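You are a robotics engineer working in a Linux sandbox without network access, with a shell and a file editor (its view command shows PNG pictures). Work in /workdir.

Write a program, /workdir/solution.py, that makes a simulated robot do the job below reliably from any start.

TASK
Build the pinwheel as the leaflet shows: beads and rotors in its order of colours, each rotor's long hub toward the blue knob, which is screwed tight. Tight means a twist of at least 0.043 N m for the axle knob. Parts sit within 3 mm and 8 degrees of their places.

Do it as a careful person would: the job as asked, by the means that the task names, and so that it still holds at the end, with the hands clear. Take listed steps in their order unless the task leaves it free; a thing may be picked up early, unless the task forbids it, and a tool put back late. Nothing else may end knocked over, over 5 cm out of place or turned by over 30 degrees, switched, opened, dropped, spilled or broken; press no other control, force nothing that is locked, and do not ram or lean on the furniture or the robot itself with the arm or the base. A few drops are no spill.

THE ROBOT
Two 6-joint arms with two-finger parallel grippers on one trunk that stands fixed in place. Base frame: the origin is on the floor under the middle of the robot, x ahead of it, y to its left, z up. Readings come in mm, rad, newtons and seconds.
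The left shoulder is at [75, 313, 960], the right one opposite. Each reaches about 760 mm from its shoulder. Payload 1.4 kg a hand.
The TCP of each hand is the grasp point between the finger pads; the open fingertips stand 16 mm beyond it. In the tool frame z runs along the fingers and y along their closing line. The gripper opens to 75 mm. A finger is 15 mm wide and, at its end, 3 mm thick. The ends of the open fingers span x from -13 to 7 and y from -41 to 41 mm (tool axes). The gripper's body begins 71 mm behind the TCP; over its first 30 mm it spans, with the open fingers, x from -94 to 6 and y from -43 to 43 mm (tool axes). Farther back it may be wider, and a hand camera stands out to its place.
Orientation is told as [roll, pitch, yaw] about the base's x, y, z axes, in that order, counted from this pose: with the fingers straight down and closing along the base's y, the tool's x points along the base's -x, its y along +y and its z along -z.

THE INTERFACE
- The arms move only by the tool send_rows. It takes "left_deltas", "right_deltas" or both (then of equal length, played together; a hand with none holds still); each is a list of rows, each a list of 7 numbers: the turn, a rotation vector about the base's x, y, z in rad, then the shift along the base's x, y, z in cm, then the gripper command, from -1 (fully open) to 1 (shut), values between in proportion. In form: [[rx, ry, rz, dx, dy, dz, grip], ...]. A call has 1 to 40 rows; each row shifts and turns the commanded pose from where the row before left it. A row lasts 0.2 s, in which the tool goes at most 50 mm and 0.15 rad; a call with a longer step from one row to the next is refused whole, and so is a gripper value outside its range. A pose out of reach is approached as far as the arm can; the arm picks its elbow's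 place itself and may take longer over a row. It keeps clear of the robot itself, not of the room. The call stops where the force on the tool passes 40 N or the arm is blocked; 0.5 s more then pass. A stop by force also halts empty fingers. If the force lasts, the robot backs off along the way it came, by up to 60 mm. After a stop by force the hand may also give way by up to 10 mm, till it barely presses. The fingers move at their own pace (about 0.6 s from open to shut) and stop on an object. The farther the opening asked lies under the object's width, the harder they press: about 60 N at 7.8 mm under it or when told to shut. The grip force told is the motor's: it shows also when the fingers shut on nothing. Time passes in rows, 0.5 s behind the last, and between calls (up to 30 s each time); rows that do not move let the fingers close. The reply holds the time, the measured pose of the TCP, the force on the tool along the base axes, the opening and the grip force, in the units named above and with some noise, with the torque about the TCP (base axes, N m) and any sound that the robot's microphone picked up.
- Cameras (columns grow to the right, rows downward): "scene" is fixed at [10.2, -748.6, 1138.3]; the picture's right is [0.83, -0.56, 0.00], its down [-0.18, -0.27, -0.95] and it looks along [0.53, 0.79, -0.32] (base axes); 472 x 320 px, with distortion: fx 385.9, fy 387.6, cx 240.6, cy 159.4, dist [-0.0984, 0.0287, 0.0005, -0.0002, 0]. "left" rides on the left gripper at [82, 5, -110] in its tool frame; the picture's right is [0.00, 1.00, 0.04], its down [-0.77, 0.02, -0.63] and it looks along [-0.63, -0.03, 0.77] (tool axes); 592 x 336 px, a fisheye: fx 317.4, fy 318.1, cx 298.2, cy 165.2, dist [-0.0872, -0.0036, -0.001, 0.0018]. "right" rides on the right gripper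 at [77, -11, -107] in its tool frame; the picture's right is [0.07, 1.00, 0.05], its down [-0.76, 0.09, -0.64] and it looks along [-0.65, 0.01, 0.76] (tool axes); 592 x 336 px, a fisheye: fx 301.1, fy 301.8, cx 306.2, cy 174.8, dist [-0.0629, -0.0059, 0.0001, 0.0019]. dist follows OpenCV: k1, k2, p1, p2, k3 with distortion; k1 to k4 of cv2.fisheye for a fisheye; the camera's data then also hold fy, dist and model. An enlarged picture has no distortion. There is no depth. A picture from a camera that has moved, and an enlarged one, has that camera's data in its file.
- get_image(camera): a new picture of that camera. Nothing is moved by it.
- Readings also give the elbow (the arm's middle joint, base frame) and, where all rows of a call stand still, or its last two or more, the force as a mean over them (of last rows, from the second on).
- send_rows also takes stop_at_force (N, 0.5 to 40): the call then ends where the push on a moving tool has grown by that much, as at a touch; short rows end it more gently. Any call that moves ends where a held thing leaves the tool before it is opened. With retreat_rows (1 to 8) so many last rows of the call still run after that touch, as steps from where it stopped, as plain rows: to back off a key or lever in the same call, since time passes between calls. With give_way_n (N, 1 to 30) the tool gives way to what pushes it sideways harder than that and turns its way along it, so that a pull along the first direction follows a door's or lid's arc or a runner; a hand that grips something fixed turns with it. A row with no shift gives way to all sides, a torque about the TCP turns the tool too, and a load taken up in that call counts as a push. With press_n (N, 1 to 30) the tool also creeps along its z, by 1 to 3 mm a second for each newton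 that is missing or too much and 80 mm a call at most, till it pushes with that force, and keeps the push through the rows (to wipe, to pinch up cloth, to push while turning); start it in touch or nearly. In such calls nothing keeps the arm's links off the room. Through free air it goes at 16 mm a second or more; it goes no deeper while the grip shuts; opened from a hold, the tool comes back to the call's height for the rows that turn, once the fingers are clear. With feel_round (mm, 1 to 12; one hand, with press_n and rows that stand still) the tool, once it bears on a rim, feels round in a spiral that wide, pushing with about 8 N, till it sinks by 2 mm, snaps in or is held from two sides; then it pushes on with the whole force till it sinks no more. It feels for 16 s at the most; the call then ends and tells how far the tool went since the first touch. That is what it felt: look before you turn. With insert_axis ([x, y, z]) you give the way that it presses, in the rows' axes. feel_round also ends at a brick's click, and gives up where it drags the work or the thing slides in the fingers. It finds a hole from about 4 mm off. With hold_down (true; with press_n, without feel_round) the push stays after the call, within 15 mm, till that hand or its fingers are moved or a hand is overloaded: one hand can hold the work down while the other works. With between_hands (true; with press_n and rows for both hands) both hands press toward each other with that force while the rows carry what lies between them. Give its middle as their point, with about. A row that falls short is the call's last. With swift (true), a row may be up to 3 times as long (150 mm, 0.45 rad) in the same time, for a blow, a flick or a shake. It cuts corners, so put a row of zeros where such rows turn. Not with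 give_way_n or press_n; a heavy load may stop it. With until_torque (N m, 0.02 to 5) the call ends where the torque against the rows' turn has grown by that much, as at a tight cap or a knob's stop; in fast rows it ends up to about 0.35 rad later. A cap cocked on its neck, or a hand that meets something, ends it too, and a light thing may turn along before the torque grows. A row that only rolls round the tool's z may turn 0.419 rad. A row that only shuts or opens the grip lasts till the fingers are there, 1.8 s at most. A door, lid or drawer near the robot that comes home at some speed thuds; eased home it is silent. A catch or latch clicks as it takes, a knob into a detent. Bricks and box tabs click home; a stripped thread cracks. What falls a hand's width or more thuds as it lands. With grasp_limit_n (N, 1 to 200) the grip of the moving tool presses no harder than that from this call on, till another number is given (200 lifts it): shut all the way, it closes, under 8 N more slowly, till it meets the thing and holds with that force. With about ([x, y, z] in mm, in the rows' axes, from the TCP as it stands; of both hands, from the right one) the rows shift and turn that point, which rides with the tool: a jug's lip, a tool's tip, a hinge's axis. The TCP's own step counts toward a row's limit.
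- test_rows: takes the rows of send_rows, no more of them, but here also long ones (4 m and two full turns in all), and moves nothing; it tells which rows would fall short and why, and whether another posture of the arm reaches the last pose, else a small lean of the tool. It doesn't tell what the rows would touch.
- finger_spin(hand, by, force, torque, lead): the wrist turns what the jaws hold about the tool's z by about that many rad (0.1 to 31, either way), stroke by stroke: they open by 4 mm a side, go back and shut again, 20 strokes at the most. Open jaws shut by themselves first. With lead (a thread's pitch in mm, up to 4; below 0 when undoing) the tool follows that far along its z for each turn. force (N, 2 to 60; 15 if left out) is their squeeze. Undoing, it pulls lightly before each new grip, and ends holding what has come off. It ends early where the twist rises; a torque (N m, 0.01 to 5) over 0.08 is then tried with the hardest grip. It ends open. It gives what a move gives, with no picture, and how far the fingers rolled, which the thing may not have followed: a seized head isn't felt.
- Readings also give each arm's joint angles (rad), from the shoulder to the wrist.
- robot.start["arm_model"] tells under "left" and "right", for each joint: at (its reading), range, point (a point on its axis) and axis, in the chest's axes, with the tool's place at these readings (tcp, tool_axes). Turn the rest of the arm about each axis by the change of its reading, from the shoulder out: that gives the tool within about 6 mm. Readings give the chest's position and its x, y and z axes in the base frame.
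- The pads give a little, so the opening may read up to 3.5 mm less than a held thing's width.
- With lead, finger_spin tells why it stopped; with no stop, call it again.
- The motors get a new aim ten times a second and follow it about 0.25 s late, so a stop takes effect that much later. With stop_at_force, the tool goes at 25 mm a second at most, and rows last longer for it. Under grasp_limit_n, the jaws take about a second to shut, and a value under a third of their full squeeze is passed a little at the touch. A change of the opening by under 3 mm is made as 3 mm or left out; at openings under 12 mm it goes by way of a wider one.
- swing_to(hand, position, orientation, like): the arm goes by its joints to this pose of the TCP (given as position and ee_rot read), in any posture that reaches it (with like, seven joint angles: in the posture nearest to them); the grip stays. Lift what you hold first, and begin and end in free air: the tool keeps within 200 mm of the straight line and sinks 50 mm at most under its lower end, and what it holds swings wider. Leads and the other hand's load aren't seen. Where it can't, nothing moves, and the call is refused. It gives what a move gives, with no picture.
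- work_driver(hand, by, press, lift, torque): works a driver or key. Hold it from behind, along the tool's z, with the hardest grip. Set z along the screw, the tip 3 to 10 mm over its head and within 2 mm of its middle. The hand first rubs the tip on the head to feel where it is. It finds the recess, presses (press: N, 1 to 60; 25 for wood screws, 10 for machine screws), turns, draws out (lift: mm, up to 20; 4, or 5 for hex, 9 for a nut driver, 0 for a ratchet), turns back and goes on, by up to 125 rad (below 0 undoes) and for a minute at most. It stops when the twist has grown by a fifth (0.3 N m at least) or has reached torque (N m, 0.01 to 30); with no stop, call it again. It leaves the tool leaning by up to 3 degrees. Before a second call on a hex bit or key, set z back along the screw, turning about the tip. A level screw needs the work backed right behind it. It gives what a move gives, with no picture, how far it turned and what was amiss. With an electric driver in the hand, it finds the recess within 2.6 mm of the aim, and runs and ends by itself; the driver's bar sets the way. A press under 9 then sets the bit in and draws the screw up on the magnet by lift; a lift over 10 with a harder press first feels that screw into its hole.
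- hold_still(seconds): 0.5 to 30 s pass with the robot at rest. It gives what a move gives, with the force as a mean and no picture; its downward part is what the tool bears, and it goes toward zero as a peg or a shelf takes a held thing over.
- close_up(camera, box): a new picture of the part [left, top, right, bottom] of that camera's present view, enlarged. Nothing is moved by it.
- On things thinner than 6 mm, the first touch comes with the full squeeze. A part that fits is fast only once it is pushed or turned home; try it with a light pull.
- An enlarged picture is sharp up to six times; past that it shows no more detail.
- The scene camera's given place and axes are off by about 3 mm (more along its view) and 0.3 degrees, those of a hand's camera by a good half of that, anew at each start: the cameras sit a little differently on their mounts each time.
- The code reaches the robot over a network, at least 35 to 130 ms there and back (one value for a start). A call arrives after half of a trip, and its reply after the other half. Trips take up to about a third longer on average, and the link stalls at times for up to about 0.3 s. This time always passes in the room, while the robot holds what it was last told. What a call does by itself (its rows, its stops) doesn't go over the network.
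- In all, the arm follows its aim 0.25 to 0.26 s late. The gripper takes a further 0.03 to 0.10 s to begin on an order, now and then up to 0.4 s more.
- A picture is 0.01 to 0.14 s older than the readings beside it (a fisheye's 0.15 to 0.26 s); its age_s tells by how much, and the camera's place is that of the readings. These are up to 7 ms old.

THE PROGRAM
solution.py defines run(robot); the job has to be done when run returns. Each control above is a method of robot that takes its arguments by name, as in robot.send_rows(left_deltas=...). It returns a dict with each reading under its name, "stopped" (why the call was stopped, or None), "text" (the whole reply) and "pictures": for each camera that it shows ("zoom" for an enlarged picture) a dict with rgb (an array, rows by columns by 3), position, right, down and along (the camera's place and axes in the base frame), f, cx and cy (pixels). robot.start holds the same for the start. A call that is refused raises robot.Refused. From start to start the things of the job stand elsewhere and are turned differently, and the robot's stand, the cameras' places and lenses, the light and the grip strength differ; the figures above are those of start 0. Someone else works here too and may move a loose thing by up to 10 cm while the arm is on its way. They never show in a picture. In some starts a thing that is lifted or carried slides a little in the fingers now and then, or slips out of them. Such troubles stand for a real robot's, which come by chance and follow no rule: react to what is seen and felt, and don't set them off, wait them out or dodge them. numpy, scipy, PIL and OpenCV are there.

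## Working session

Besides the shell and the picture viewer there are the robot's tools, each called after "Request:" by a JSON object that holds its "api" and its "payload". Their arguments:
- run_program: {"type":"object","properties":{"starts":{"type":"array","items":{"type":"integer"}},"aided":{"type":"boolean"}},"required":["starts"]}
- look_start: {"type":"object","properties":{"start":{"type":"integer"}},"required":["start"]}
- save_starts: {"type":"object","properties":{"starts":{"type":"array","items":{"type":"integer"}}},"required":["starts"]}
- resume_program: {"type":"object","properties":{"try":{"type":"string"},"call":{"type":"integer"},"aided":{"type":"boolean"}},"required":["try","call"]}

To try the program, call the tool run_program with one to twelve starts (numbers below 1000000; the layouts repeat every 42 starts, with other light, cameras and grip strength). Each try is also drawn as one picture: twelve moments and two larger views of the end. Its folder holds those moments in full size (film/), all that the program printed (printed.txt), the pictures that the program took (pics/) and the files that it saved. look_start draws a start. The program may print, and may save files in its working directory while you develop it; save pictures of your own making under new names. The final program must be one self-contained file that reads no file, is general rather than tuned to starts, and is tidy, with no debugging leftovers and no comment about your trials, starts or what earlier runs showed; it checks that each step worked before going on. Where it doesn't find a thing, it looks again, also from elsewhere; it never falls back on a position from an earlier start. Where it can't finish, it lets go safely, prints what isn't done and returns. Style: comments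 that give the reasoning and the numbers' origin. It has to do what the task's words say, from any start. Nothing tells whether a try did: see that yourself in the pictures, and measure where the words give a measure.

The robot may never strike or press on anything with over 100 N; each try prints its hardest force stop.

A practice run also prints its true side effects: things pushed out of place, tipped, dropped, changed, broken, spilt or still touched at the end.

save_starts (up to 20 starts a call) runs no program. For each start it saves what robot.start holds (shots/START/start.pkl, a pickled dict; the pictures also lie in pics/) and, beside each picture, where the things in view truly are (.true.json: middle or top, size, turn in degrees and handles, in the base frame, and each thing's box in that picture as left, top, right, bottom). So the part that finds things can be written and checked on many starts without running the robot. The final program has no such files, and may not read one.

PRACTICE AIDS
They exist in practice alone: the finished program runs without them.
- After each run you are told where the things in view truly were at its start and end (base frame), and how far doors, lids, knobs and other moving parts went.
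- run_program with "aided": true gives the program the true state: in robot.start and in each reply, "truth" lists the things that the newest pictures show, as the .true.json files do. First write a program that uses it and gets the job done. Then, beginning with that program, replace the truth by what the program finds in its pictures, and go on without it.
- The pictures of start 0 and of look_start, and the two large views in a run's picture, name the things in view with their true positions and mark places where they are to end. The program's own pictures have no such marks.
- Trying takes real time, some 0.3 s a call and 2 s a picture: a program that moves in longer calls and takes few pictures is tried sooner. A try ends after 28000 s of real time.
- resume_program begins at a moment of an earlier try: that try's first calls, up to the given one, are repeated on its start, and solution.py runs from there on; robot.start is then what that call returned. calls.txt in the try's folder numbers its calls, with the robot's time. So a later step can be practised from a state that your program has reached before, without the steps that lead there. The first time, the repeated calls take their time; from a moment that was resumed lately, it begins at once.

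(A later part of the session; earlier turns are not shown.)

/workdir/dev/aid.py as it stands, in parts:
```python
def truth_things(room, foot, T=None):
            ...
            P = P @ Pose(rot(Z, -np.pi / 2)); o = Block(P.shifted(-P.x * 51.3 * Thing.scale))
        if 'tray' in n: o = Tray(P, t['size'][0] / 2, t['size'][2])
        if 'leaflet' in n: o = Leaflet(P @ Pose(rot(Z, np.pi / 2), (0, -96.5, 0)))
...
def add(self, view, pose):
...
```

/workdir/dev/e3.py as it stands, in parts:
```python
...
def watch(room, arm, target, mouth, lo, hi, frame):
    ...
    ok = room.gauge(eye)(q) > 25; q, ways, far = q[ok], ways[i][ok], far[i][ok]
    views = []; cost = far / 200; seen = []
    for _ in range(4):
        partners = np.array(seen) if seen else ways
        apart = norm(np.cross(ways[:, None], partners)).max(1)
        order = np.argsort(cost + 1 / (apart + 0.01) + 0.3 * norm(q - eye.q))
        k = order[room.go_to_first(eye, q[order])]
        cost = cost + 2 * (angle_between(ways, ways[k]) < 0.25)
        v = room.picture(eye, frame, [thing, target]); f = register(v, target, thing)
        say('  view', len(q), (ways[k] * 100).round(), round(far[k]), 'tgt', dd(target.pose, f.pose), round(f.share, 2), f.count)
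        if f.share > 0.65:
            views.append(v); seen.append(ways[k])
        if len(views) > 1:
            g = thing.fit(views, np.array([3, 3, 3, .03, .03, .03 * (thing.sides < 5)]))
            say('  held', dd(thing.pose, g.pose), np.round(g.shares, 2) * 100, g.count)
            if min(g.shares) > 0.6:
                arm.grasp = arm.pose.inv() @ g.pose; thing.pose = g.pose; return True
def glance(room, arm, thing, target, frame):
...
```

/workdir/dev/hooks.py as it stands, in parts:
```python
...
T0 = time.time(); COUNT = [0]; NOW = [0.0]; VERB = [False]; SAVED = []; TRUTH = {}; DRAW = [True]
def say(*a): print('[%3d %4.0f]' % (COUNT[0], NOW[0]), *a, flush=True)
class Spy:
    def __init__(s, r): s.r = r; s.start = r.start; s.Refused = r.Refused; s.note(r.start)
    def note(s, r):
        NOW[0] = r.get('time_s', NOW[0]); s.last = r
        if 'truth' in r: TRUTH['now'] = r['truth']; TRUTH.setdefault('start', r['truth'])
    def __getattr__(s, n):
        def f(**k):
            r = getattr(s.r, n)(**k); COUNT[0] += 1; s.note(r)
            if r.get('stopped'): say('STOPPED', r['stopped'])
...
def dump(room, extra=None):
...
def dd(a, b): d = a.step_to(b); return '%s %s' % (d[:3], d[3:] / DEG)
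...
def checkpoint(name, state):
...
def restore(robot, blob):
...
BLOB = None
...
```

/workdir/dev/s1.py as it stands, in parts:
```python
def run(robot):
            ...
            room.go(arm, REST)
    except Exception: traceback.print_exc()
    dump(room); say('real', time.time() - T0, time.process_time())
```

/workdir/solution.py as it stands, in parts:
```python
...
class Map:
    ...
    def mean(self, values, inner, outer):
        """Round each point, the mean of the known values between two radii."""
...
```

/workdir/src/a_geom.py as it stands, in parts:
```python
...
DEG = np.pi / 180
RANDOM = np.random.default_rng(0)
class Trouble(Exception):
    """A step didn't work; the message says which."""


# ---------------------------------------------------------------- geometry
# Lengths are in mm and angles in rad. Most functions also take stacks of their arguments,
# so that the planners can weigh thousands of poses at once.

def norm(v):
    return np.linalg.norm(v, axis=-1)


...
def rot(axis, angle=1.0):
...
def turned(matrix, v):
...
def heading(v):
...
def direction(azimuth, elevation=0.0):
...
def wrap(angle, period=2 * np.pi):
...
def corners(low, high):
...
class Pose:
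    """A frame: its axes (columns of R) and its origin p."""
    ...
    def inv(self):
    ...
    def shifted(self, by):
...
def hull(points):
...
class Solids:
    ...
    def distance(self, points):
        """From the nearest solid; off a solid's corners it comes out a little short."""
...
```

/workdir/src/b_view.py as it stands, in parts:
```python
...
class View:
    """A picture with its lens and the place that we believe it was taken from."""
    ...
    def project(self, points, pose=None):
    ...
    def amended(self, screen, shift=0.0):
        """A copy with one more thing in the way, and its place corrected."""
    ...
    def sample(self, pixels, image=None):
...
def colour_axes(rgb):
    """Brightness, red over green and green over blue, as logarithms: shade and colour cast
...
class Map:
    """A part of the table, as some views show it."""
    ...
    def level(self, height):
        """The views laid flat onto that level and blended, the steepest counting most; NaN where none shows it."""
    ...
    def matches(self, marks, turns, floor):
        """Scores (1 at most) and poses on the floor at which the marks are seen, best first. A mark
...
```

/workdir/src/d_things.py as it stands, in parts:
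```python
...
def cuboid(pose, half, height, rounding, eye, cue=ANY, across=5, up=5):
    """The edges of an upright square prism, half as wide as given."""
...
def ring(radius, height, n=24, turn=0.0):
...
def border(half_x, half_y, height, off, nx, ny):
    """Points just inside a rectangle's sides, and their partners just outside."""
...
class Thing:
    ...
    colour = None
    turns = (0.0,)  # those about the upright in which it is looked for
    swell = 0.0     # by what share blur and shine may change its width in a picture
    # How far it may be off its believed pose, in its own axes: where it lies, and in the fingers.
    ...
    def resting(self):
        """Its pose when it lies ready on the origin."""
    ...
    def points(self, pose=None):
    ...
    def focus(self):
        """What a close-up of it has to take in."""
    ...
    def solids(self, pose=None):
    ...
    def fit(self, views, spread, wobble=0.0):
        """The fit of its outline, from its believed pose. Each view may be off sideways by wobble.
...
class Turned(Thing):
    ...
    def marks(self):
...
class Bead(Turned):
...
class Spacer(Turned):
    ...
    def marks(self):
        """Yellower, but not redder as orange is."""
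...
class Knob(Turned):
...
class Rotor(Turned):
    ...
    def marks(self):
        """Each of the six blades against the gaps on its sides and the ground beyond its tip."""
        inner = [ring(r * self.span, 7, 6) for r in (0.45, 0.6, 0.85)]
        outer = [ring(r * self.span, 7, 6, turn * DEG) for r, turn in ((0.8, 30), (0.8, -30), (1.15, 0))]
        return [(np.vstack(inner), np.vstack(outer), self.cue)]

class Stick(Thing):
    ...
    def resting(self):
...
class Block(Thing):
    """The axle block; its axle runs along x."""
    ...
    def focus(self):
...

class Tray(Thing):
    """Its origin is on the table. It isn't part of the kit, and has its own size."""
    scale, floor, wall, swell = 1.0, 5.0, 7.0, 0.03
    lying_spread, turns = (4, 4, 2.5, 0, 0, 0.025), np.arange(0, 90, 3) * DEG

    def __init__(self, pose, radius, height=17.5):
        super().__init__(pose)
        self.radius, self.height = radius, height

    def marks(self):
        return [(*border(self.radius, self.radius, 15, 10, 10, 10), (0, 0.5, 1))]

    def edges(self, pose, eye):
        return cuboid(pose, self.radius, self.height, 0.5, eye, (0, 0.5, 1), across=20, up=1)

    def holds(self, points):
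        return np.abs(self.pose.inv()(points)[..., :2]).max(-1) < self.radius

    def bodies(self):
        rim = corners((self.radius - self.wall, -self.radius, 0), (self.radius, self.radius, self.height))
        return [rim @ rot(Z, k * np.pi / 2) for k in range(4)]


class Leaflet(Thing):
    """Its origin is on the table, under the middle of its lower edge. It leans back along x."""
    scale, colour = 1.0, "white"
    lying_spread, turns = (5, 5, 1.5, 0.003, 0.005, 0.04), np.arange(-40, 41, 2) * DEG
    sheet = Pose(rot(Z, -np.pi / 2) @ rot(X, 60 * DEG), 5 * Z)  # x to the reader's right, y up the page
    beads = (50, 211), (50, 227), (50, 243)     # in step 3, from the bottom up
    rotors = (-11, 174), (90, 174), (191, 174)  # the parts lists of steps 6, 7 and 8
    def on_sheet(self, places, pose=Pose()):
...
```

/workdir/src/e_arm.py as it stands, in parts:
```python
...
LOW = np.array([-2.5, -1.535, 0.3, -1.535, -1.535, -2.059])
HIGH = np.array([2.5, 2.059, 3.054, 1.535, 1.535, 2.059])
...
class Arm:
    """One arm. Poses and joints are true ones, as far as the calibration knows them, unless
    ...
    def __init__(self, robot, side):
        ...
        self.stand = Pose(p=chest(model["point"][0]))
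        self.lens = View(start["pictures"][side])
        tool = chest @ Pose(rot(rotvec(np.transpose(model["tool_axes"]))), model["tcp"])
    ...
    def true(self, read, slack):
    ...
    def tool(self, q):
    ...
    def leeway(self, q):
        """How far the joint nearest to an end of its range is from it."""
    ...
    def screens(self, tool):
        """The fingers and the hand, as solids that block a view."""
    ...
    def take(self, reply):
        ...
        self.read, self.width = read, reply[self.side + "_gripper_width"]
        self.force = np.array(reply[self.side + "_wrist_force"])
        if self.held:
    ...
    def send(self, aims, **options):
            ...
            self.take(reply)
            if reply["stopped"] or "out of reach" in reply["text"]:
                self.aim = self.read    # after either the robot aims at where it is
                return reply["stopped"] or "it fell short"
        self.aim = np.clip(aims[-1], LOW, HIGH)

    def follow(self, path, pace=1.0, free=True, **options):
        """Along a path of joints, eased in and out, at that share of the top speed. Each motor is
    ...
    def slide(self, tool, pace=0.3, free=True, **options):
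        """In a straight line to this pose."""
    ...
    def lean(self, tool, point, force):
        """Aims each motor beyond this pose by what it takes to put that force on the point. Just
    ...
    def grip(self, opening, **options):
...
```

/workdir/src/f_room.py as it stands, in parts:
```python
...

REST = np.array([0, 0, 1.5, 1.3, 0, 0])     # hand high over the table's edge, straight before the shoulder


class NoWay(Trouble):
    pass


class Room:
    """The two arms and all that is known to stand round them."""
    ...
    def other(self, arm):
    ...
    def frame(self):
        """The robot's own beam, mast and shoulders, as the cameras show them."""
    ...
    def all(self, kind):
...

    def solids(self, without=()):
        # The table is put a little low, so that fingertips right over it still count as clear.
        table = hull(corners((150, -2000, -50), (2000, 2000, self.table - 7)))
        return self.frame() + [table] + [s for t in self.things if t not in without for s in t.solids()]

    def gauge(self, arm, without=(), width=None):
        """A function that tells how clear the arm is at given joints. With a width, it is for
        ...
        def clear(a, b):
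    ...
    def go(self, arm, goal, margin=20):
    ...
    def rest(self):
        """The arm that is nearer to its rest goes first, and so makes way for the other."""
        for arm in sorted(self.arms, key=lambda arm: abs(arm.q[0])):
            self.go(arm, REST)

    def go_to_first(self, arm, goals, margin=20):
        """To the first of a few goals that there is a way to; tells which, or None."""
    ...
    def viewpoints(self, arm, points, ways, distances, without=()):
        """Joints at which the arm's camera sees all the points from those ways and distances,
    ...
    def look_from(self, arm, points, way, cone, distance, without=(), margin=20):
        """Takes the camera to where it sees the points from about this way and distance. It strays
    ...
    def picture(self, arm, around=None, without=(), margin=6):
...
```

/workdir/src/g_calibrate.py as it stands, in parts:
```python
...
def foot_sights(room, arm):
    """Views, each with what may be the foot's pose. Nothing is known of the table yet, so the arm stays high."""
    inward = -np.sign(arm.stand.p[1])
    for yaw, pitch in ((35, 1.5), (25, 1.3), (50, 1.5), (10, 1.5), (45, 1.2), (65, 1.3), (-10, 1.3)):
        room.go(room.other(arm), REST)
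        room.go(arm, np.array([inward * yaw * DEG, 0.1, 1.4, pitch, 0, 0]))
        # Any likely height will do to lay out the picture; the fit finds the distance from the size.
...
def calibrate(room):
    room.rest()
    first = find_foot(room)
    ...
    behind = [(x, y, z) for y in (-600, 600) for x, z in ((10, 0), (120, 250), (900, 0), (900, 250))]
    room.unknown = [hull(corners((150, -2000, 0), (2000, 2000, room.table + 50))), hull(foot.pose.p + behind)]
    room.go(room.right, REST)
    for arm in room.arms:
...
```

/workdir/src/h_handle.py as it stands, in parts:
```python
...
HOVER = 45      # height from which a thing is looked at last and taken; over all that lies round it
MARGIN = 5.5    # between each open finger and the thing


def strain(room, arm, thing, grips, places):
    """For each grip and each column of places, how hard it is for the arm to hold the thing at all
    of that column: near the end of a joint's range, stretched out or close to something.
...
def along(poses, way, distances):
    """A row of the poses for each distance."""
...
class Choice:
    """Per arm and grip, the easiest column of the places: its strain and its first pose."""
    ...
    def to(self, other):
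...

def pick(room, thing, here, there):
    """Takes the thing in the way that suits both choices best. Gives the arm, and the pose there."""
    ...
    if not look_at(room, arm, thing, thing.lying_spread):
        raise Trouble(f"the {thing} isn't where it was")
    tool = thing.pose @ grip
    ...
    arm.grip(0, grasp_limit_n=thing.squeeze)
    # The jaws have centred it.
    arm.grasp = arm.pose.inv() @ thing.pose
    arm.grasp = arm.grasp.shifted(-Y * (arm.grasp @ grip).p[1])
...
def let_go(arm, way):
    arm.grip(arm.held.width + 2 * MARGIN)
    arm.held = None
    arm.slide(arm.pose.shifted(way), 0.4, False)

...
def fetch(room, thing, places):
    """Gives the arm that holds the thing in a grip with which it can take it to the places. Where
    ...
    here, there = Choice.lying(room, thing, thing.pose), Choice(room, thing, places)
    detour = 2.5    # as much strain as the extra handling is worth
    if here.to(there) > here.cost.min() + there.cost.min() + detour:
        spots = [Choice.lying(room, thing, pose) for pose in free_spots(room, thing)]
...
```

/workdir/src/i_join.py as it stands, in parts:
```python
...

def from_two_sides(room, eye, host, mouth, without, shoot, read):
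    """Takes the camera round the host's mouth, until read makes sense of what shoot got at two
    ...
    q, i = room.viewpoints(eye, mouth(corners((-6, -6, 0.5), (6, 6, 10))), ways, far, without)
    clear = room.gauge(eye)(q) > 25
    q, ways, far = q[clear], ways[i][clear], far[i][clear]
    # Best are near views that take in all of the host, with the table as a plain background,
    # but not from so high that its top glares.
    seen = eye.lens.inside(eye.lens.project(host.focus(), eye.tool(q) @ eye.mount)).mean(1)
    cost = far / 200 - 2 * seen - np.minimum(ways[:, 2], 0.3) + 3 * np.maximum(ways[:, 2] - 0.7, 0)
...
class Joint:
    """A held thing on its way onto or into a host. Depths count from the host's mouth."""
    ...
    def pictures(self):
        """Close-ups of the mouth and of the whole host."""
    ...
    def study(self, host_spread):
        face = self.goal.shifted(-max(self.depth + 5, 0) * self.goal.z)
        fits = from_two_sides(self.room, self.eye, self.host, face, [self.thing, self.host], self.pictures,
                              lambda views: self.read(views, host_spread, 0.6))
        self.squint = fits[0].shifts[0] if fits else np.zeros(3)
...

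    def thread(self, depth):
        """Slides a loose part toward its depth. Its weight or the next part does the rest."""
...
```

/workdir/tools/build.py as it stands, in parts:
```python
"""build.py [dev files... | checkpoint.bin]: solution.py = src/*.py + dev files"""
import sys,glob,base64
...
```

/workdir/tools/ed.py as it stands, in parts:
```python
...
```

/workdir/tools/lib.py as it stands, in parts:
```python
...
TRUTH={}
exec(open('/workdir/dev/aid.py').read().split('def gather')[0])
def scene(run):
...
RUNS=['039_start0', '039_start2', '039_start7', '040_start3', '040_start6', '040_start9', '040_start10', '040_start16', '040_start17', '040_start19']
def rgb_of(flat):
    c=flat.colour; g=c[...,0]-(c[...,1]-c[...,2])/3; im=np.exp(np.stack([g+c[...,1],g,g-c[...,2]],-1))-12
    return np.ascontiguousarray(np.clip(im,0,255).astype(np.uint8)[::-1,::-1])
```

```bash
cd /workdir && cat > /tmp/m4.py <<'E'
exec(open('/workdir/tools/lib.py').read())
ims=[]
for r in RUNS:
    room,V,T=scene(r); x,y,_=room.things[0].pose.p; out=r[9:]; t0=time.time()
    W=lambda side:[v for v in V if v.tag=='survey' and v.side==side]
    for side,s in(('left',1),('right',-1)):
        f=Map(W(side),(170, y + min(0, s * 620)), (x + 290, y + max(0, s * 620)),4)
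        b=max((f.matches(Tray(Pose(),k).marks(),Tray.turns,room.table)[0]+(k,) for k in range(120,170,8)),key=lambda a:a[0])
        t=Tray(b[1],b[2]); fit=t.fit(W(side),t.lying_spread,1.0); true=min([a for a in T if isinstance(a,Tray)],key=lambda a:norm(a.pose.p-t.pose.p))
        k=t.radius*(1+fit.x[6]); out+=' | %s %.1f k %.1f/%.1f h %.1f %.2f'%((fit.pose.p-true.pose.p)[:2],wrap(heading(fit.pose.x)-heading(true.pose.x),np.pi/2)/DEG,k,true.radius,17.5+fit.x[2],fit.share)
        if s>0:
            P=Pose(rot(Z,wrap(heading(fit.pose.x),np.pi/2)),[*fit.pose.p[:2],room.table]); U=[copy.copy(v) for v in W(side)]
            for v in U:
                v.pose=P.inv()@v.pose; v.screens=v.arm.screens(v.pose@v.arm.mount.inv())
            im=rgb_of(Map(U,(-k,-k),(k,k),k/150).level(14)); im=np.clip(im*(170/np.median(im[...,0])),0,255).astype(np.uint8)
            for a in range(0,300,30): im[a,::3]=0; im[::3,a]=0
            ims.append(im)
    print(out,round(time.time()-t0))
mont(ims,'/tmp/a.png',5,1)
E
sed -i 's/^def rgb_of(flat):/def rgb_of(c):/; s/    c=flat.colour; g=/    g=/' tools/lib.py; python /tmp/m4.py 2>&1 | grep -v -i warn
```

```text
0 | [-1.5   0.23] 0.4 k 118.8/120.5 h 11.0 0.85 | [-3.19  1.19] 0.0 k 149.6/153.0 h 18.5 0.85 3
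2 | [2.65 2.69] -0.4 k 137.8/141.0 h 16.0 0.82 | [-1.75  1.51] -0.3 k 142.4/143.0 h 11.6 0.85 3
7 | [-1.69  1.41] -0.7 k 124.0/126.0 h 14.5 0.94 | [-2.27  0.19] -0.4 k 139.4/140.5 h 12.3 0.96 3
3 | [3.17 1.42] -0.4 k 133.9/135.0 h 13.6 0.92 | [-4.75  1.72] -0.4 k 151.5/154.5 h 14.8 0.94 3
6 | [-3.03  0.31] -0.1 k 127.5/129.5 h 14.1 0.82 | [ 1.71 -1.42] 0.6 k 151.7/153.0 h 8.1 0.93 3
9 | [-3.09  1.65] -0.3 k 122.7/123.5 h 12.7 0.89 | [-0.91  0.56] -0.4 k 133.1/135.5 h 13.9 0.91 3
10 | [-0.28  0.32] 0.0 k 135.2/137.0 h 14.6 0.87 | [-0.16  1.11] -0.1 k 146.9/148.5 h 11.6 0.76 3
16 | [0.43 0.56] 0.3 k 118.8/120.5 h 14.1 0.92 | [-4.29  0.54] -0.4 k 153.4/156.5 h 15.1 0.84 3
17 | [-4.44 -0.77] 0.5 k 131.8/134.0 h 15.4 0.94 | [-0.9  0.8] 1.0 k 138.1/140.0 h 13.8 0.91 3
19 | [-2.92 -0.34] 0.8 k 119.5/121.0 h 13.7 0.89 | [-1.86  0.72] 0.5 k 135.5/137.5 h 14.6 0.77 3
```

View /tmp/a.png

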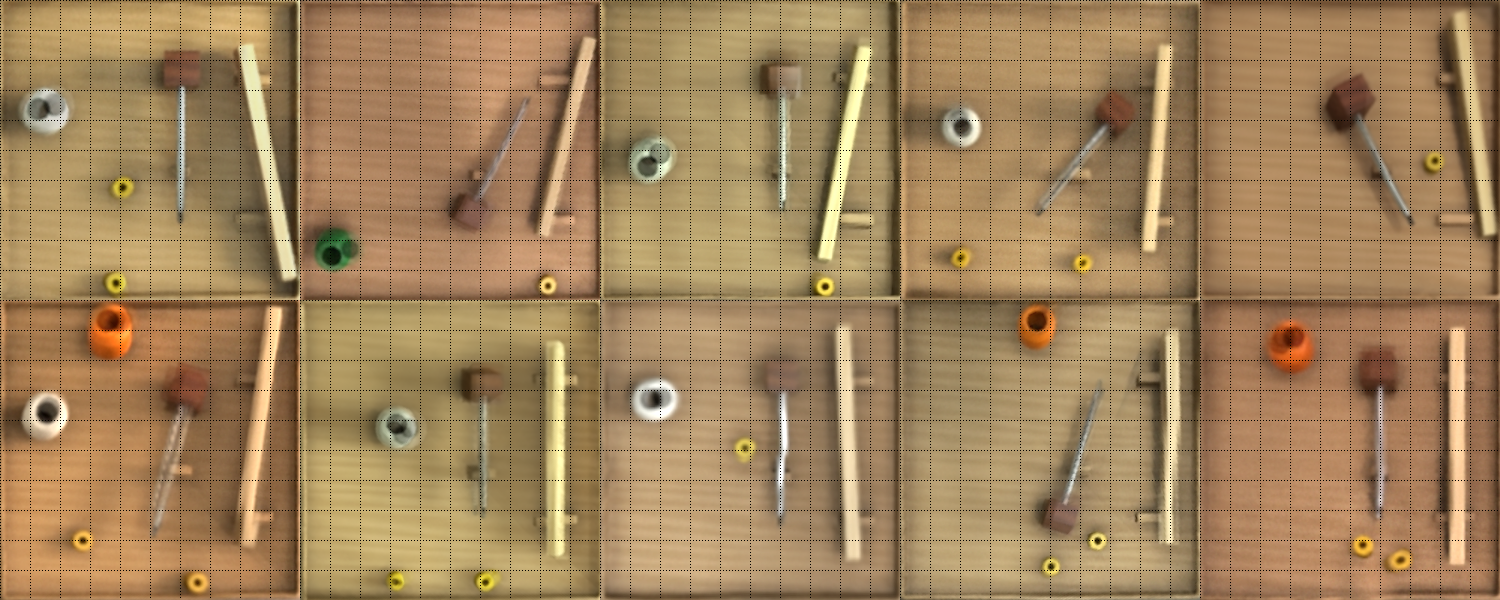

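```bash
cd /workdir && python - <<'E'
exec(open('/workdir/tools/ed.py').read())
f='src/d_things.py'
between(f,'class Tray(Thing):','class Leaflet','''class Tray(Thing):
    """Its origin is on the table. It isn't part of the kit, and has its own size."""
    scale, height, floor, wall, swell = 1.0, 15.0, 5.0, 6.5, 0.03
    span, spans = 140.0, range(116, 170, 8)     # half its width
    lying_spread, turns = (4, 4, 1, 0, 0, 0.025), np.arange(-45, 45, 3) * DEG

    def marks(self):
        return [(*border(self.span, self.span, self.height, 10, 10, 10), (0, 0.5, 1))]

    def edges(self, pose, eye):
        """Fits settle 1.5 mm inside the rim's outer face."""
        return cuboid(pose, self.span - 1.5, self.height, 0.5, eye, (0, 0.5, 1), across=20, up=1)

    def holds(self, points):
        return np.abs(self.pose.inv()(points)[..., :2]).max(-1) < self.span

    def bodies(self):
        rim = corners((self.span - self.wall, -self.span, 0), (self.span, self.span, self.height))
        return [rim @ rot(Z, k * np.pi / 2) for k in range(4)]


class StickTray(Tray):
    def bodies(self):
        """It also has a fork for the axle and two rests for the stick."""
        rests = (-0.15, -0.2, 10, 20), (0.48, -0.7, 15, 12), (-0.46, -0.7, 15, 12)
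        return super().bodies() + [corners((-4, -half, 0), (4, half, top)) + self.span * (x * X + y * Y) for x, y, half, top in rests]


''')
sub(f,"    turns = (0.0,)  # those about the upright in which it is looked for\n","    turns, spans = (0.0,), (None,)  # the turns about the upright and the sizes in which it is looked for\n")
between(f,'''        """Each of the six blades against''','''        return [(np.vstack(inner)''','''        """Each of the six blades against the gap at its side and the ground beyond its tip."""
        inner = [ring(r * self.span * self.scale, 7, 6) for r in (0.5, 0.8, 0.88)]
        outer = [ring(r * self.span * self.scale, 7, 6, turn * DEG) for r, turn in ((0.8, 30), (1.15, 0), (1.08, 0))]
''')
open('src/j_survey.py','a').write('''

def side_of(room, arm):
    """Two corners of the arm's side of the table, from the foot to the end of its reach."""
    x, y, _ = room.all(Foot)[0].pose.p
    out = y + np.sign(arm.stand.p[1]) * 620
    return (170, min(y, out)), (x + 310, max(y, out))


def try_places(room, thing, flat, count):
    """Puts the thing, in turn, at the free places at which the map shows it best."""
    found = []
    for span in thing.spans:
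        thing.span = span
        found += [(score, span, pose) for score, pose in flat.matches(thing.marks(), thing.turns, room.table + thing.raised)]
    others = Solids([s for t in room.things if t is not thing and not isinstance(t, Tray) for s in t.solids()])
    found = [f for f in sorted(found, key=lambda f: -f[0]) if f[0] > 0.3 and others.distance(f[2].p + 10 * Z) > 0]
    for _, thing.span, pose in found[:count]:
        thing.pose = Pose(pose.R, [*pose.p[:2], room.floor(pose.p) if thing.raised else room.table]) @ thing.resting()
        yield


def find_large(room, thing, flat):
    """For things that the overview shows well enough."""
    for _ in try_places(room, thing, flat, 4):
        fit = thing.fit(flat.views, thing.lying_spread, 1.0)
        if fit.share > 0.6:
            thing.pose, thing.span = fit.pose, thing.span and thing.span * (1 + fit.x[6])
            return True
    return False


def find_part(room, arm, thing, flat):
    """A place counts if the part's outline fits close-ups from two sides."""
    for _ in try_places(room, thing, flat, 4):
        views, back = [], heading(arm.stand.p - thing.pose.p)
        for side in (-1, 1):
            try:
                room.look_from(arm, thing.focus(), direction(back + side, 62 * DEG), 0.25, 190, room.all(Tray) + [thing])
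            except NoWay:
                break
            views.append(room.picture(arm, thing.focus(), [thing], 25))
            fit = thing.fit(views, np.multiply(thing.lying_spread, 2), 0.7)
            if min(fit.shares) < 0.6:
                break
        else:
            thing.pose, thing.spans = fit.pose, [thing.span]
            return True
    return False


def survey(room):
    """Each arm looks over its own side, first for what belongs there, and then for whatever is
    still missing. Large things come first, since bits of them may look like the small ones."""
    colours = "green", "white", "orange"
    left = [Leaflet(Pose()), StickTray(Pose()), Stick(Pose()), *(Bead(Pose(), c) for c in colours), Block(Pose()),
            Spacer(Pose()), Spacer(Pose())]
    right = [left[0], Tray(Pose()), *(Rotor(Pose(), c) for c in colours), Knob(Pose())]
    for arm, wanted in zip(room.arms * 3, [left, right] + [left + right[2:], right + left[2:]] * 2):
        wanted = [thing for thing in wanted if thing not in room.things]
        if wanted:
            views = overview(room, arm, *side_of(room, arm))
            coarse, fine = (Map(views, *np.add(side_of(room, arm), [[0, -wide], [0, wide]]), step) for wide, step in ((250, 4), (0, 2)))
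            for thing in wanted:
                if find_part(room, arm, thing, fine) if thing.raised else find_large(room, thing, coarse):
                    room.things.append(thing)
            room.go(arm, REST)
    missing = [str(thing) for thing in left + right[1:] if thing not in room.things]
    if missing:
        raise Trouble("not found: " + ", ".join(missing))
    room.unknown = [hull(corners((150, -2000, 0), (2000, 2000, room.table + 30)))]


def find_again(room, thing):
    """Looks round the place where it was, and then over the whole table."""
    near = min(room.arms, key=lambda arm: norm(arm.stand.p - thing.pose.p))
    was, middle = thing.pose, thing.points().mean(0)[:2]
    for arm, bounds in [(near, (middle - 190, middle + 190))] + [(arm, side_of(room, arm)) for arm in (near, room.other(near))]:
        room.go(room.other(arm), REST)
        if find_part(room, arm, thing, Map(overview(room, arm, *bounds), *bounds, 2)):
            return
    thing.pose = was
    raise Trouble(f"the {thing} is nowhere to be seen")


def read_leaflet(room):
    """The colours of the beads from the bottom up, and of the rotors from the block outward."""
    leaflet = room.all(Leaflet)[0]
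    spots = leaflet.on_sheet(Leaflet.beads + Leaflet.rotors, leaflet.pose)
    for arm in room.arms * 2:
        room.go(room.other(arm), REST)
        try:
            room.look_from(arm, spots, (leaflet.pose @ leaflet.sheet).z, 0.25, 350, [leaflet], 30)
        except NoWay:
            continue
        pose = leaflet.fit([room.picture(arm, without=[leaflet])], leaflet.lying_spread).pose
        view, orders = room.picture(arm, spots, margin=25), []
        for places, radius in ((Leaflet.beads, 2.5), (Leaflet.rotors, 4)):
            patches = [leaflet.on_sheet(place + ring(radius, 0)[:, :2], pose) for place in places]
            # Of the three colours, green is the least red and orange the most, by over 0.25 each.
            red = colour_axes(view.sample(view.project(patches)))[..., 1].mean(1)
            if np.diff(np.sort(red)).min() > 0.12:
                orders.append([("green", "white", "orange")[rank] for rank in red.argsort().argsort()])
        if len(orders) == 2:
            return orders
    raise Trouble("the leaflet can't be read")
''')
sub(f,"    swell = 0.0     # by","    raised = 3.0    # how far over the table it is looked for: parts lie on it or in a tray\n    swell = 0.0     # by")
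sub(f,"    scale, height, floor, wall, swell = 1.0, 15.0, 5.0, 6.5, 0.03","    scale, raised, swell = 1.0, 0.0, 0.03\n    height, floor, wall = 15.0, 5.0, 6.5")
sub(f,'    scale, colour = 1.0, "white"','    scale, raised, colour = 1.0, 0.0, "white"')
sub('dev/aid.py',"o = Tray(P, t['size'][0] / 2, t['size'][2])","o = (StickTray if 'stick' in n else Tray)(P @ Pose(rot(Z, np.pi / 2))); o.span = t['size'][0] / 2")
E
cat > /tmp/m5.py <<'E'
exec(open('/workdir/tools/lib.py').read())
ims=[]
for r in RUNS[3:]:
    room,V,T=scene(r); out=r[9:]; t0=time.time()
    for arm in room.arms:
        views=[v for v in V if v.tag=='survey' and v.arm is arm]
        leaflet=Leaflet(Pose()); ok=find_large(room,leaflet,Map(views,*np.add(side_of(room,arm),[[0,-250],[0,250]]),4)); true=[t for t in T if isinstance(t,Leaflet)][0]
        out+=' | %s %s'%(ok,(leaflet.pose.p-true.pose.p).round())
        for view in [v for v in V if v.tag=='leaflet' and v.arm is arm]:
            im=view.rgb.copy()
            for places, radius in ((Leaflet.beads, 2.5), (Leaflet.rotors, 4)):
                patches = [leaflet.on_sheet(place + ring(radius, 0)[:, :2], leaflet.pose) for place in places]
                out+=str(colour_axes(view.sample(view.project(patches)))[..., 1].mean(1))
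                cv2.polylines(im,view.project(patches).astype(np.int32),True,(255,0,255),2)
            ims.append(im)
    print(out,round(time.time()-t0))
mont(ims[:10],'/tmp/a.png',5,.5)
E
python /tmp/m5.py
```

```text
3 | True [ 0. -1. -0.][-0.18  0.08  0.42][ 0.21  0.02 -0.16] | False [-169. -208.   -0.][0.07 0.07 0.07][0.07 0.07 0.07] 4
6 | True [-0. -0.  0.][-0.33  0.15  0.66][ 0.4   0.1  -0.17] | False [-470. -355.    0.][0.09 0.09 0.09][0.09 0.09 0.09] 3
9 | True [-1.  0.  1.][-0.31  0.07  0.54][ 0.29  0.04 -0.21] | True [ 1. -1. -0.][0.26 0.22 0.26][ 0.13  0.02 -0.01] 3
10 | True [ 2. -1. -2.][-0.3   0.09  0.62][ 0.36  0.06 -0.17] | False [-220. -296.   -1.][0.07 0.07 0.07][ 0.07  0.07 -0.03] 3
16 | True [-2. -0. -1.][-0.33  0.07  0.55][ 0.28  0.02 -0.22] | True [-2.  0. -1.][-0.19  0.04  0.37][ 0.21  0.   -0.22] 3
17 | True [-0.  1. -1.][-0.37  0.09  0.5 ][ 0.34  0.05 -0.22] | True [-1.  0. -2.][-0.26  0.11  0.54][ 0.32  0.05 -0.22] 3
19 | True [-0. -0. -0.][-0.27  0.11  0.57][ 0.34  0.08 -0.16] | True [-1.  1.  1.][0.   0.06 0.17][ 0.17  0.04 -0.13] 2
```

View /tmp/a.png

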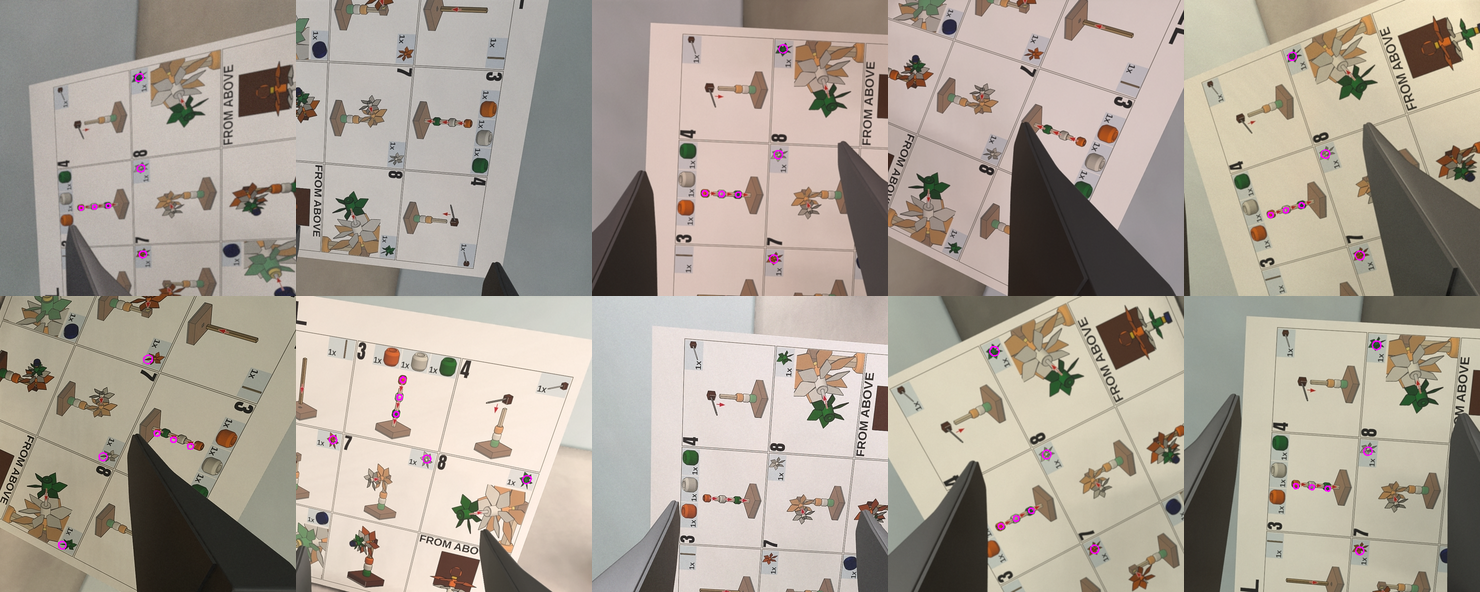

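```bash
cd /workdir && python - <<'E'
import re
exec(open('/workdir/tools/ed.py').read())
# rest posture per arm
sub('src/f_room.py','''REST = np.array([0, 0, 1.5, 1.3, 0, 0])     # hand high over the table's edge, straight before the shoulder


class NoWay(Trouble):
    pass


''','')
sub('src/a_geom.py','''says which."""
''','''says which."""


class NoWay(Trouble):
    """The planners found nothing."""


class Lost(Trouble):
    """The part isn't where it was believed to be."""
''')
sub('src/e_arm.py','''        self.lens = View(''','''        self.outward = np.sign(self.stand.p[1])
        self.rest = np.array([0.3 * self.outward, 0, 1.5, 1.3, 0, 0])   # hand high over the table's edge
        self.lens = View(''')
sub('src/f_room.py',"    def go_to_first(",'''    def make_way(self, arm):
        self.go(self.other(arm), self.other(arm).rest)

    def go_to_first(''')
sub('src/f_room.py',"key=lambda arm: abs(arm.q[0])","key=lambda arm: abs(arm.q[0] - arm.rest[0])")
import glob
for f in glob.glob('src/*.py'):
    s=open(f).read(); s=s.replace('room.go(room.other(arm), REST)','room.make_way(arm)').replace('go(arm, REST)','go(arm, arm.rest)').replace('room.go(room.right, REST)','room.rest()')
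    s=s.replace("    inward = -np.sign(arm.stand.p[1])\n","").replace("inward * yaw","-arm.outward * yaw").replace("np.sign(arm.stand.p[1])","arm.outward"); open(f,'w').write(s)
sub('src/e_arm.py','''            if reply["stopped"] or "out of reach" in reply["text"]:
                self.aim = self.read    # after either the robot aims at where it is
                return reply["stopped"] or "it fell short"
        self.aim = np.clip(aims[-1], LOW, HIGH)
''','''            stopped = reply["stopped"] or ("it fell short" if "out of reach" in reply["text"] else None)
            # After either the robot aims at where it is.
            self.aim = self.read if stopped else np.clip(aims[:i + 40][-1], LOW, HIGH)
            if self.held and self.width < self.held.width - 7:
                thing, self.held = self.held, None
                raise Lost(f"the {thing} slipped out of the fingers")
            if stopped:
                return stopped
''')
f='src/h_handle.py'
sub(f,'''raise Trouble(f"the {thing} isn't where it was")''','''raise Lost(f"the {thing} isn't where it was")''')
sub(f,'''    # The jaws have centred it.
''','''    if not is_gripped(arm, thing):
        arm.grip(max(arm.width, thing.width) + 2 * MARGIN)
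        arm.slide(tool.shifted(HOVER * Z), free=False)
        raise Lost(f"the fingers missed the {thing}")
    # The jaws have centred it.
''')
sub(f,'''def pick(room''','''def is_gripped(arm, thing):
    """The pads give by up to 3.5 mm."""
    return -4.5 < arm.width - thing.width < 1.5


def pick(room''')
sub(f,"    arm.grip(arm.held.width + 2 * MARGIN)\n    arm.held = None\n","    thing, arm.held = arm.held, None\n    arm.grip(thing.width + 2 * MARGIN)\n")
f='src/j_survey.py'
between(f,"    for arm, wanted in zip(","    missing =",'''    views = []
    for arm, wanted in zip(room.arms * 3, [left, right] + [left + right[2:], right + left[2:]] * 2):
        wanted = [thing for thing in wanted if thing not in room.things]
        if not wanted:
            continue
        room.make_way(arm)
        low, high = side_of(room, arm)
        fine = Map(overview(room, arm, low, high), low, high, 2)
        views += fine.views
        coarse = Map(views, low - (0, 250), high + (0, 250), 4)
        for thing in wanted:
            if find_part(room, arm, thing, fine) if thing.raised else find_large(room, thing, coarse):
                room.things.append(thing)
            if room.all(Leaflet):
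                room.unknown = [room.layer(35)]
''')
sub(f,'''    room.unknown = [hull(corners((150, -2000, 0), (2000, 2000, room.table + 30)))]
''','')
sub(f,"return (170, min(y, out)), (x + 310, max(y, out))","return np.array([(170, min(y, out)), (x + 310, max(y, out))])")
sub(f,'''    for _ in try_places(room, thing, flat, 4):
        fit = thing.fit(flat.views''','''    for _ in try_places(room, thing, flat, 4):
        fit = thing.fit(flat.views[-7:]''')
sub(f,'''and others.distance(f[2].p + 10 * Z) > 0]''','''and others.distance(f[2].p + 10 * Z) > 0
             and (thing.raised or room.floor(f[2].p) == room.table)]''')
sub('src/g_calibrate.py',"hull(corners((150, -2000, 0), (2000, 2000, room.table + 50)))","room.layer(50)")
sub('src/f_room.py','''    def solids(self, without=()):
        # The table is put a little low, so that fingertips right over it still count as clear.
        table = hull(corners((150, -2000, -50), (2000, 2000, self.table - 7)))
        return self.frame() + [table] +''','''    def layer(self, height):
        """The table and all that is up to so high over it, as a solid."""
        return hull(corners((150, -2000, -50), (2000, 2000, self.table + height)))

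    def solids(self, without=()):
        # The table is put a little low, so that fingertips right over it still count as clear.
        return self.frame() + [self.layer(-7)] +''')

f='src/i_join.py'
between(f,'def from_two_sides(','    clear = room.gauge','''def from_two_sides(room, eye, face, sights, focus, without, shoot, read):
    """Takes the camera round a face, until read makes sense of what shoot got at two places well
    apart. sights are the least and the greatest sine of the camera's angle over the face.
    The newest pictures come first."""
    n = 6000
    ways = turned(face.R, direction(RANDOM.uniform(-np.pi, np.pi, n), np.arcsin(RANDOM.uniform(*sights, n))))
    far = 150 + 320 * RANDOM.uniform(size=n) ** 2
    q, i = room.viewpoints(eye, face(np.vstack([corners((-6, -6, 0.5), (6, 6, 10)), -8 * Z])), ways, far, without)
''')
sub(f,"take in all of the host,","take in all of the focus,")
sub(f,"eye.lens.project(host.focus(), ","eye.lens.project(focus, ")
sub(f,'''self.eye, self.host, face, [self.thing, self.host], self.pictures,
                              lambda''','''self.eye, face, self.host.sights, self.host.focus(), [self.thing, self.host],
                              self.pictures, lambda''')
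between(f,'    def thread(self',None,'''    def inspect(self, depth, within):
        """Makes sure that the thing, now free of the fingers, sits that deep."""
        room, thing = self.room, self.thing
        thing.pose = self.goal.shifted(-depth * self.goal.z)
        top = thing.pose @ Pose(p=thing.height * thing.scale * Z)

        def read(views):
            fit = thing.fit(views, (2.5, 2.5, within, *thing.held_spread[3:]), 0.6)
            return min(fit.shares) > 0.55 and fit

        for eye in self.arm, self.eye:
            room.make_way(eye)
            fit = from_two_sides(room, eye, top, (0.25, 0.85), thing.focus(), [thing, self.host],
                                 lambda: [room.picture(eye, thing.focus(), [thing], 20)], read)
            if fit:
                thing.pose = fit.pose
                return self.depth > depth - within
        raise Lost(f"the {thing} isn't seen on the {self.host}")

    def thread(self, depth):
        """Slides a loose part toward its depth. Its weight or the next part does the rest."""
        self.enter(15)
        self.room.make_way(self.arm)
        self.arm.slide(self.tool(self.reach(depth - 1)), 0.2, False)
        left_at = depth if self.goal.z[2] > 0.9 else self.depth
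        let_go(self.arm, (20 + self.depth) * self.goal.z)
        on = self.inspect(left_at, 5)
        self.thing.pose = self.goal.shifted(-depth * self.goal.z)
        return on

    def push(self, depth, most):
        """Pushes a newton harder whenever the thing hardly moves, until it stands still at that depth."""
        arm, force, stalls = self.arm, 2, 0
        while stalls < 3 and force <= most:
            was = self.depth
            if arm.lean(self.tool(min(was + 1, depth)), arm.grasp.p, -force * self.goal.z):
                break
            if self.depth < was + 1.5:
                force, stalls = force + 1, stalls + (self.depth > depth - 2)
        arm.lean(self.tool(min(self.depth, depth)), arm.grasp.p, 0 * Z)

    def press(self, depth):
        """Seats a tight part."""
        self.enter()
        self.room.make_way(self.arm)
        self.push(depth, 20)
        let_go(self.arm, -35 * self.arm.pose.z)
        return self.inspect(depth, 2.5)


class Screwing(Joint):
    """The knob on the axle's thread. Angles count clockwise from the spin that it came in."""
    PITCH = 1.0
    # The twist asked for is 0.043 N m. With this grip the pads slip at about 0.2 N m, which is
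    # half of what would tip the pinwheel over.
    TWIST, SQUEEZE = 0.07, 10

    angle = property(lambda self: -heading((self.goal.inv() @ self.thing.pose).x))

    def joints(self, angles, depth):
        return self.arm.joints(self.goal.shifted(-depth * self.goal.z) @ Pose(rot(Z, -angles)) @ self.arm.grasp.inv())

    def arc(self):
        """How far the hand can turn to either side."""
        clearance = self.room.gauge(self.arm, [self.thing], self.thing.width + 2 * MARGIN + 3)
        ends = []
        for angles in np.outer([-1, 1], np.arange(0, 120, 5) * DEG):
            q = np.array([self.joints(angles, depth) for depth in (-5, 3)])
            ends.append(angles[np.cumprod(((self.arm.leeway(q) > 0.06) & (clearance(q) > 0)).all(0)[1:]).sum()])
        return ends

    def turn(self, start, end, depth, pace, free=False, **options):
        return self.arm.follow(self.joints(np.linspace(start, end, 12), depth), pace, free, **options)

    def engage(self):
        """Sets the knob on with a turn, and tries it with a light pull, which has to draw the axle
        along. Gives the angle that it is left at."""
        for _ in range(8):
            self.measure()
            self.run_up(3)
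            end = min(self.arc()[1], 60 * DEG)
            self.turn(0, end, 3, 0.4)
            self.turn(end, end, -5, 0.4)
            views = [view.amended(self.thing, -self.squint) for view in self.pictures()]
            fit = self.host.fit(views, np.multiply(self.host.standing_spread, [2, 1, 1, 1, 1, 1]))
            if self.goal.inv()(self.host.mouth(fit.pose).p)[2] > 3:
                self.turn(end, end, 3, 0.4)
                return end
            self.turn(end, end, -12, 0.4)
            self.turn(end, 0, -12, 0.6)
            self.stand_off()
        raise Trouble("the knob doesn't catch the thread")

    def screw(self, seat):
        """Stroke by stroke, until the twist has ended two strokes in a row."""
        arm, knob = self.arm, self.thing
        angle, depth, stops = self.engage(), 3.0, 0
        self.room.make_way(arm)
        start, end = self.arc()
        for _ in range(int(12 * 2 * np.pi / (end - start))):
            arm.grip(knob.width + 2 * MARGIN + 3)
            arm.grasp = Pose(arm.grasp.R, (-3, 0, 5) - 7 * arm.grasp.z)     # in the middle of the pads
            self.turn(angle, start, depth, 1.0, True)
            arm.grip(0, grasp_limit_n=self.SQUEEZE)
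            stopped = self.turn(start, end, depth, 0.9, until_torque=self.TWIST)
            angle = np.clip(self.angle, start, end)
            depth = min(depth + self.PITCH * (angle - start) / (2 * np.pi), seat)
            stops = stops + 1 if "torque" in (stopped or "") or arm.moment @ self.goal.z > 0.15 else 0
            if stops == 2:
                break
        let_go(arm, 25 * self.goal.z)
        return self.inspect(seat, 2.5) and stops == 2
''')
sub('src/e_arm.py','self.force = np.array(reply[self.side + "_wrist_force"])','self.moment = np.array(reply[self.side + "_moment"])')
open('src/k_build.py','w').write('''

# ---------------------------------------------------------------- the job

# How deep each part goes, at scale 1, as measured on the built pinwheel.
STICK_DEPTH, BLOCK_DEPTH, SHAFT, KNOB_DEPTH = 23.7, 18.0, 102.9, 9.4


def places_on(host, spins, depth):
    """The poses that the hand must be able to give a part: before the mouth, and well on."""
    mouth = host.mouth()
    return along(mouth @ spins, mouth.z, [25, -min(depth, 80 if mouth.z[2] > 0.9 else 45)])


def axle_spin(room, block, stick):
    """The block fits the square stick in four ways. This is the one that suits the arms best."""
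    lying, costs = block.pose, []
    parts = [room.all(kind)[0] for kind in (Spacer, Rotor, Knob)]
    here = [Choice.lying(room, part, part.pose) for part in [block] + parts]
    for k in range(4):
        there = [Choice(room, block, places_on(stick, stick.spins()[[k]], BLOCK_DEPTH))]
        block.pose = stick.mouth().shifted(-BLOCK_DEPTH * Z) @ stick.spins()[k]
        there += [Choice(room, part, places_on(block, part.spins(), part.height + 15)) for part in parts]
        block.pose = lying
        costs.append(sum(min(a.to(b) - a.cost.min(), b.cost.min() + DETOUR) for a, b in zip(here, there)))
    return stick.spins()[[np.argmin(costs)]]


def mount(room, thing, host, depth, spins=None):
    """Fetches a part and joins it to its host, starting afresh when something goes amiss."""
    depth, spins = depth * Thing.scale, spins or thing.spins()
    for _ in range(6):
        try:
            places = places_on(host, spins, depth)
            arm = fetch(room, thing, places)
            spin = spins[strain(room, arm, thing, arm.grasp.inv()[None], places).argmin()]
            joint = (Screwing if isinstance(thing, Knob) else Joint)(room, arm, host, spin)
            joint.approach()
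            if (joint.screw if isinstance(thing, Knob) else joint.thread if isinstance(thing, Turned) else joint.press)(depth):
                return
            raise Trouble(f"the {thing} isn't home")
        except Lost as trouble:
            print(f"{trouble}; looking for it")
            find_again(room, thing)
    raise Trouble(f"the {thing} couldn't be fitted")


def build(room, done):
    calibrate(room)
    survey(room)
    bead_colours, rotor_colours = read_leaflet(room)
    foot, stick, block, knob = (room.all(kind)[0] for kind in (Foot, Stick, Block, Knob))
    beads, rotors = ([thing for colour in colours for thing in room.all(kind) if thing.colour == colour]
                     for kind, colours in ((Bead, bead_colours), (Rotor, rotor_colours)))
    first, last = room.all(Spacer)
    steps = [(stick, foot, STICK_DEPTH)]
    steps += [(bead, stick, Stick.height - STICK_DEPTH - i * Bead.height) for i, bead in enumerate(beads)]
    steps += [(block, stick, BLOCK_DEPTH)]
    depth = SHAFT
    for thing in first, *rotors, last:
        steps += [(thing, block, depth)]
        depth -= thing.height
    return steps + [(knob, block, KNOB_DEPTH)]
''')
sub('src/h_handle.py','''    detour = 2.5    # as much strain as the extra handling is worth
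''','')
sub('src/h_handle.py','+ detour:','+ DETOUR:')
sub('src/h_handle.py','''and the thing


''','''and the thing
DETOUR = 2.5    # as much strain as it is worth to put a thing down and take it anew


''')
E
cat > dev/full.py <<'E'
def tr(*names): return [(t['name'][-5:], t['centre'], t['yaw'], t['tilt']) for t in TRUTH.get('now', []) if any(n in t['name'] for n in names) and t['centre'][2] > 0]
_pick = pick
def pick(*a):
    r = _pick(*a); arm = r[0]; g = arm.grasp.inv(); say('picked', arm.held, arm.side, g.p, g.z, 'w', arm.width, round(arm.held.width, 1), 'cost %.1f' % a[2].to(a[3])); return r
_gl = Joint.glance
def gl(s): r = _gl(s); say('  glance', r, 'believed', s.goal.inv()(s.thing.pose.p)); return r
Joint.glance = gl
_me = Joint.measure
def me(s):
    h, g = s.host.mouth(), s.arm.grasp; _me(s); say('  measured host', dd(h, s.host.mouth()), 'grasp', dd(g, s.arm.grasp))
Joint.measure = me
_in = Joint.inspect
def ins(s, depth, within): r = _in(s, depth, within); say('  inspected', s.thing, r, s.goal.inv()(s.thing.pose.p), 'want %.1f' % depth); return r
Joint.inspect = ins
_cr = Arm.creep
def cr(s, *a):
    if len(a[1]) > 20: say('     stir')
    return _cr(s, *a)
Arm.creep = cr
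_le = Arm.lean; PUSH = []
def le(s, tool, point, force):
    r = _le(s, tool, point, force); PUSH.append('%d:%.1f' % (round(norm(force)), s.pose(point)[2] % 100))
    if not norm(force): say('  push', ' '.join(PUSH)); PUSH.clear()
    return r
Arm.lean = le
_tu = Screwing.turn
def tu(s, a, b, d, *k, **o):
    r = _tu(s, a, b, d, *k, **o)
    if o: say('  stroke %d %d d %.1f M %d w %.1f' % (a / DEG, s.angle / DEG, d, 1000 * s.arm.moment @ s.goal.z, s.arm.width))
    return r
Screwing.turn = tu
_fp = find_part
def find_part(room, arm, thing, flat):
    n = COUNT[0]; r = _fp(room, arm, thing, flat)
    if not r or COUNT[0] - n > 5: say('find', thing, r, COUNT[0] - n, thing.pose.p)
    return r
FIRST, LAST = 0, 11
def run(robot):
    robot = Spy(robot); room = None
    try:
        if BLOB: room, steps = restore(robot, BLOB)
        else:
            room = Room(robot); DRAW[0] = False; _su = survey
            def su(room): DRAW[0] = True; say('calibrated %.4f' % Thing.scale); _su(room)
            globals()['survey'] = su
            steps = build(room, []); say([s[0].colour for s in steps])
        for i, (thing, host, depth) in list(enumerate(steps))[FIRST:LAST]:
            checkpoint('s%d' % i, (room, steps))
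            mount(room, thing, host, depth, axle_spin(room, thing, host) if isinstance(thing, Block) else None)
        room.rest(); say('DONE')
    except Exception: traceback.print_exc()
    if room: dump(room)
E
python - <<'E'
exec(open('/workdir/tools/ed.py').read())
sub('dev/hooks.py',"def say(*a): print('[%3d %4.0f]' % (COUNT[0], NOW[0]), *a, flush=True)","""def say(*a):
    s = ' '.join(['[%3d %4.0f]' % (COUNT[0], NOW[0])] + [str(x) for x in a]); open('log.txt', 'a').write(s + '\\n')
    if a[0] in ('DONE', 'SAID'): _print(s, flush=True)
_print = print
def print(*a, **k): say('SAID', *a)
def print_exc():
    t = traceback.format_exc(); say(t); say('SAID', t.strip().split('\\n')[-1])""")
sub('dev/full.py','traceback.print_exc()','print_exc()')
E
python tools/build.py hooks full && grep -n "REST" src/*.py
```

```text
2048 lines
```

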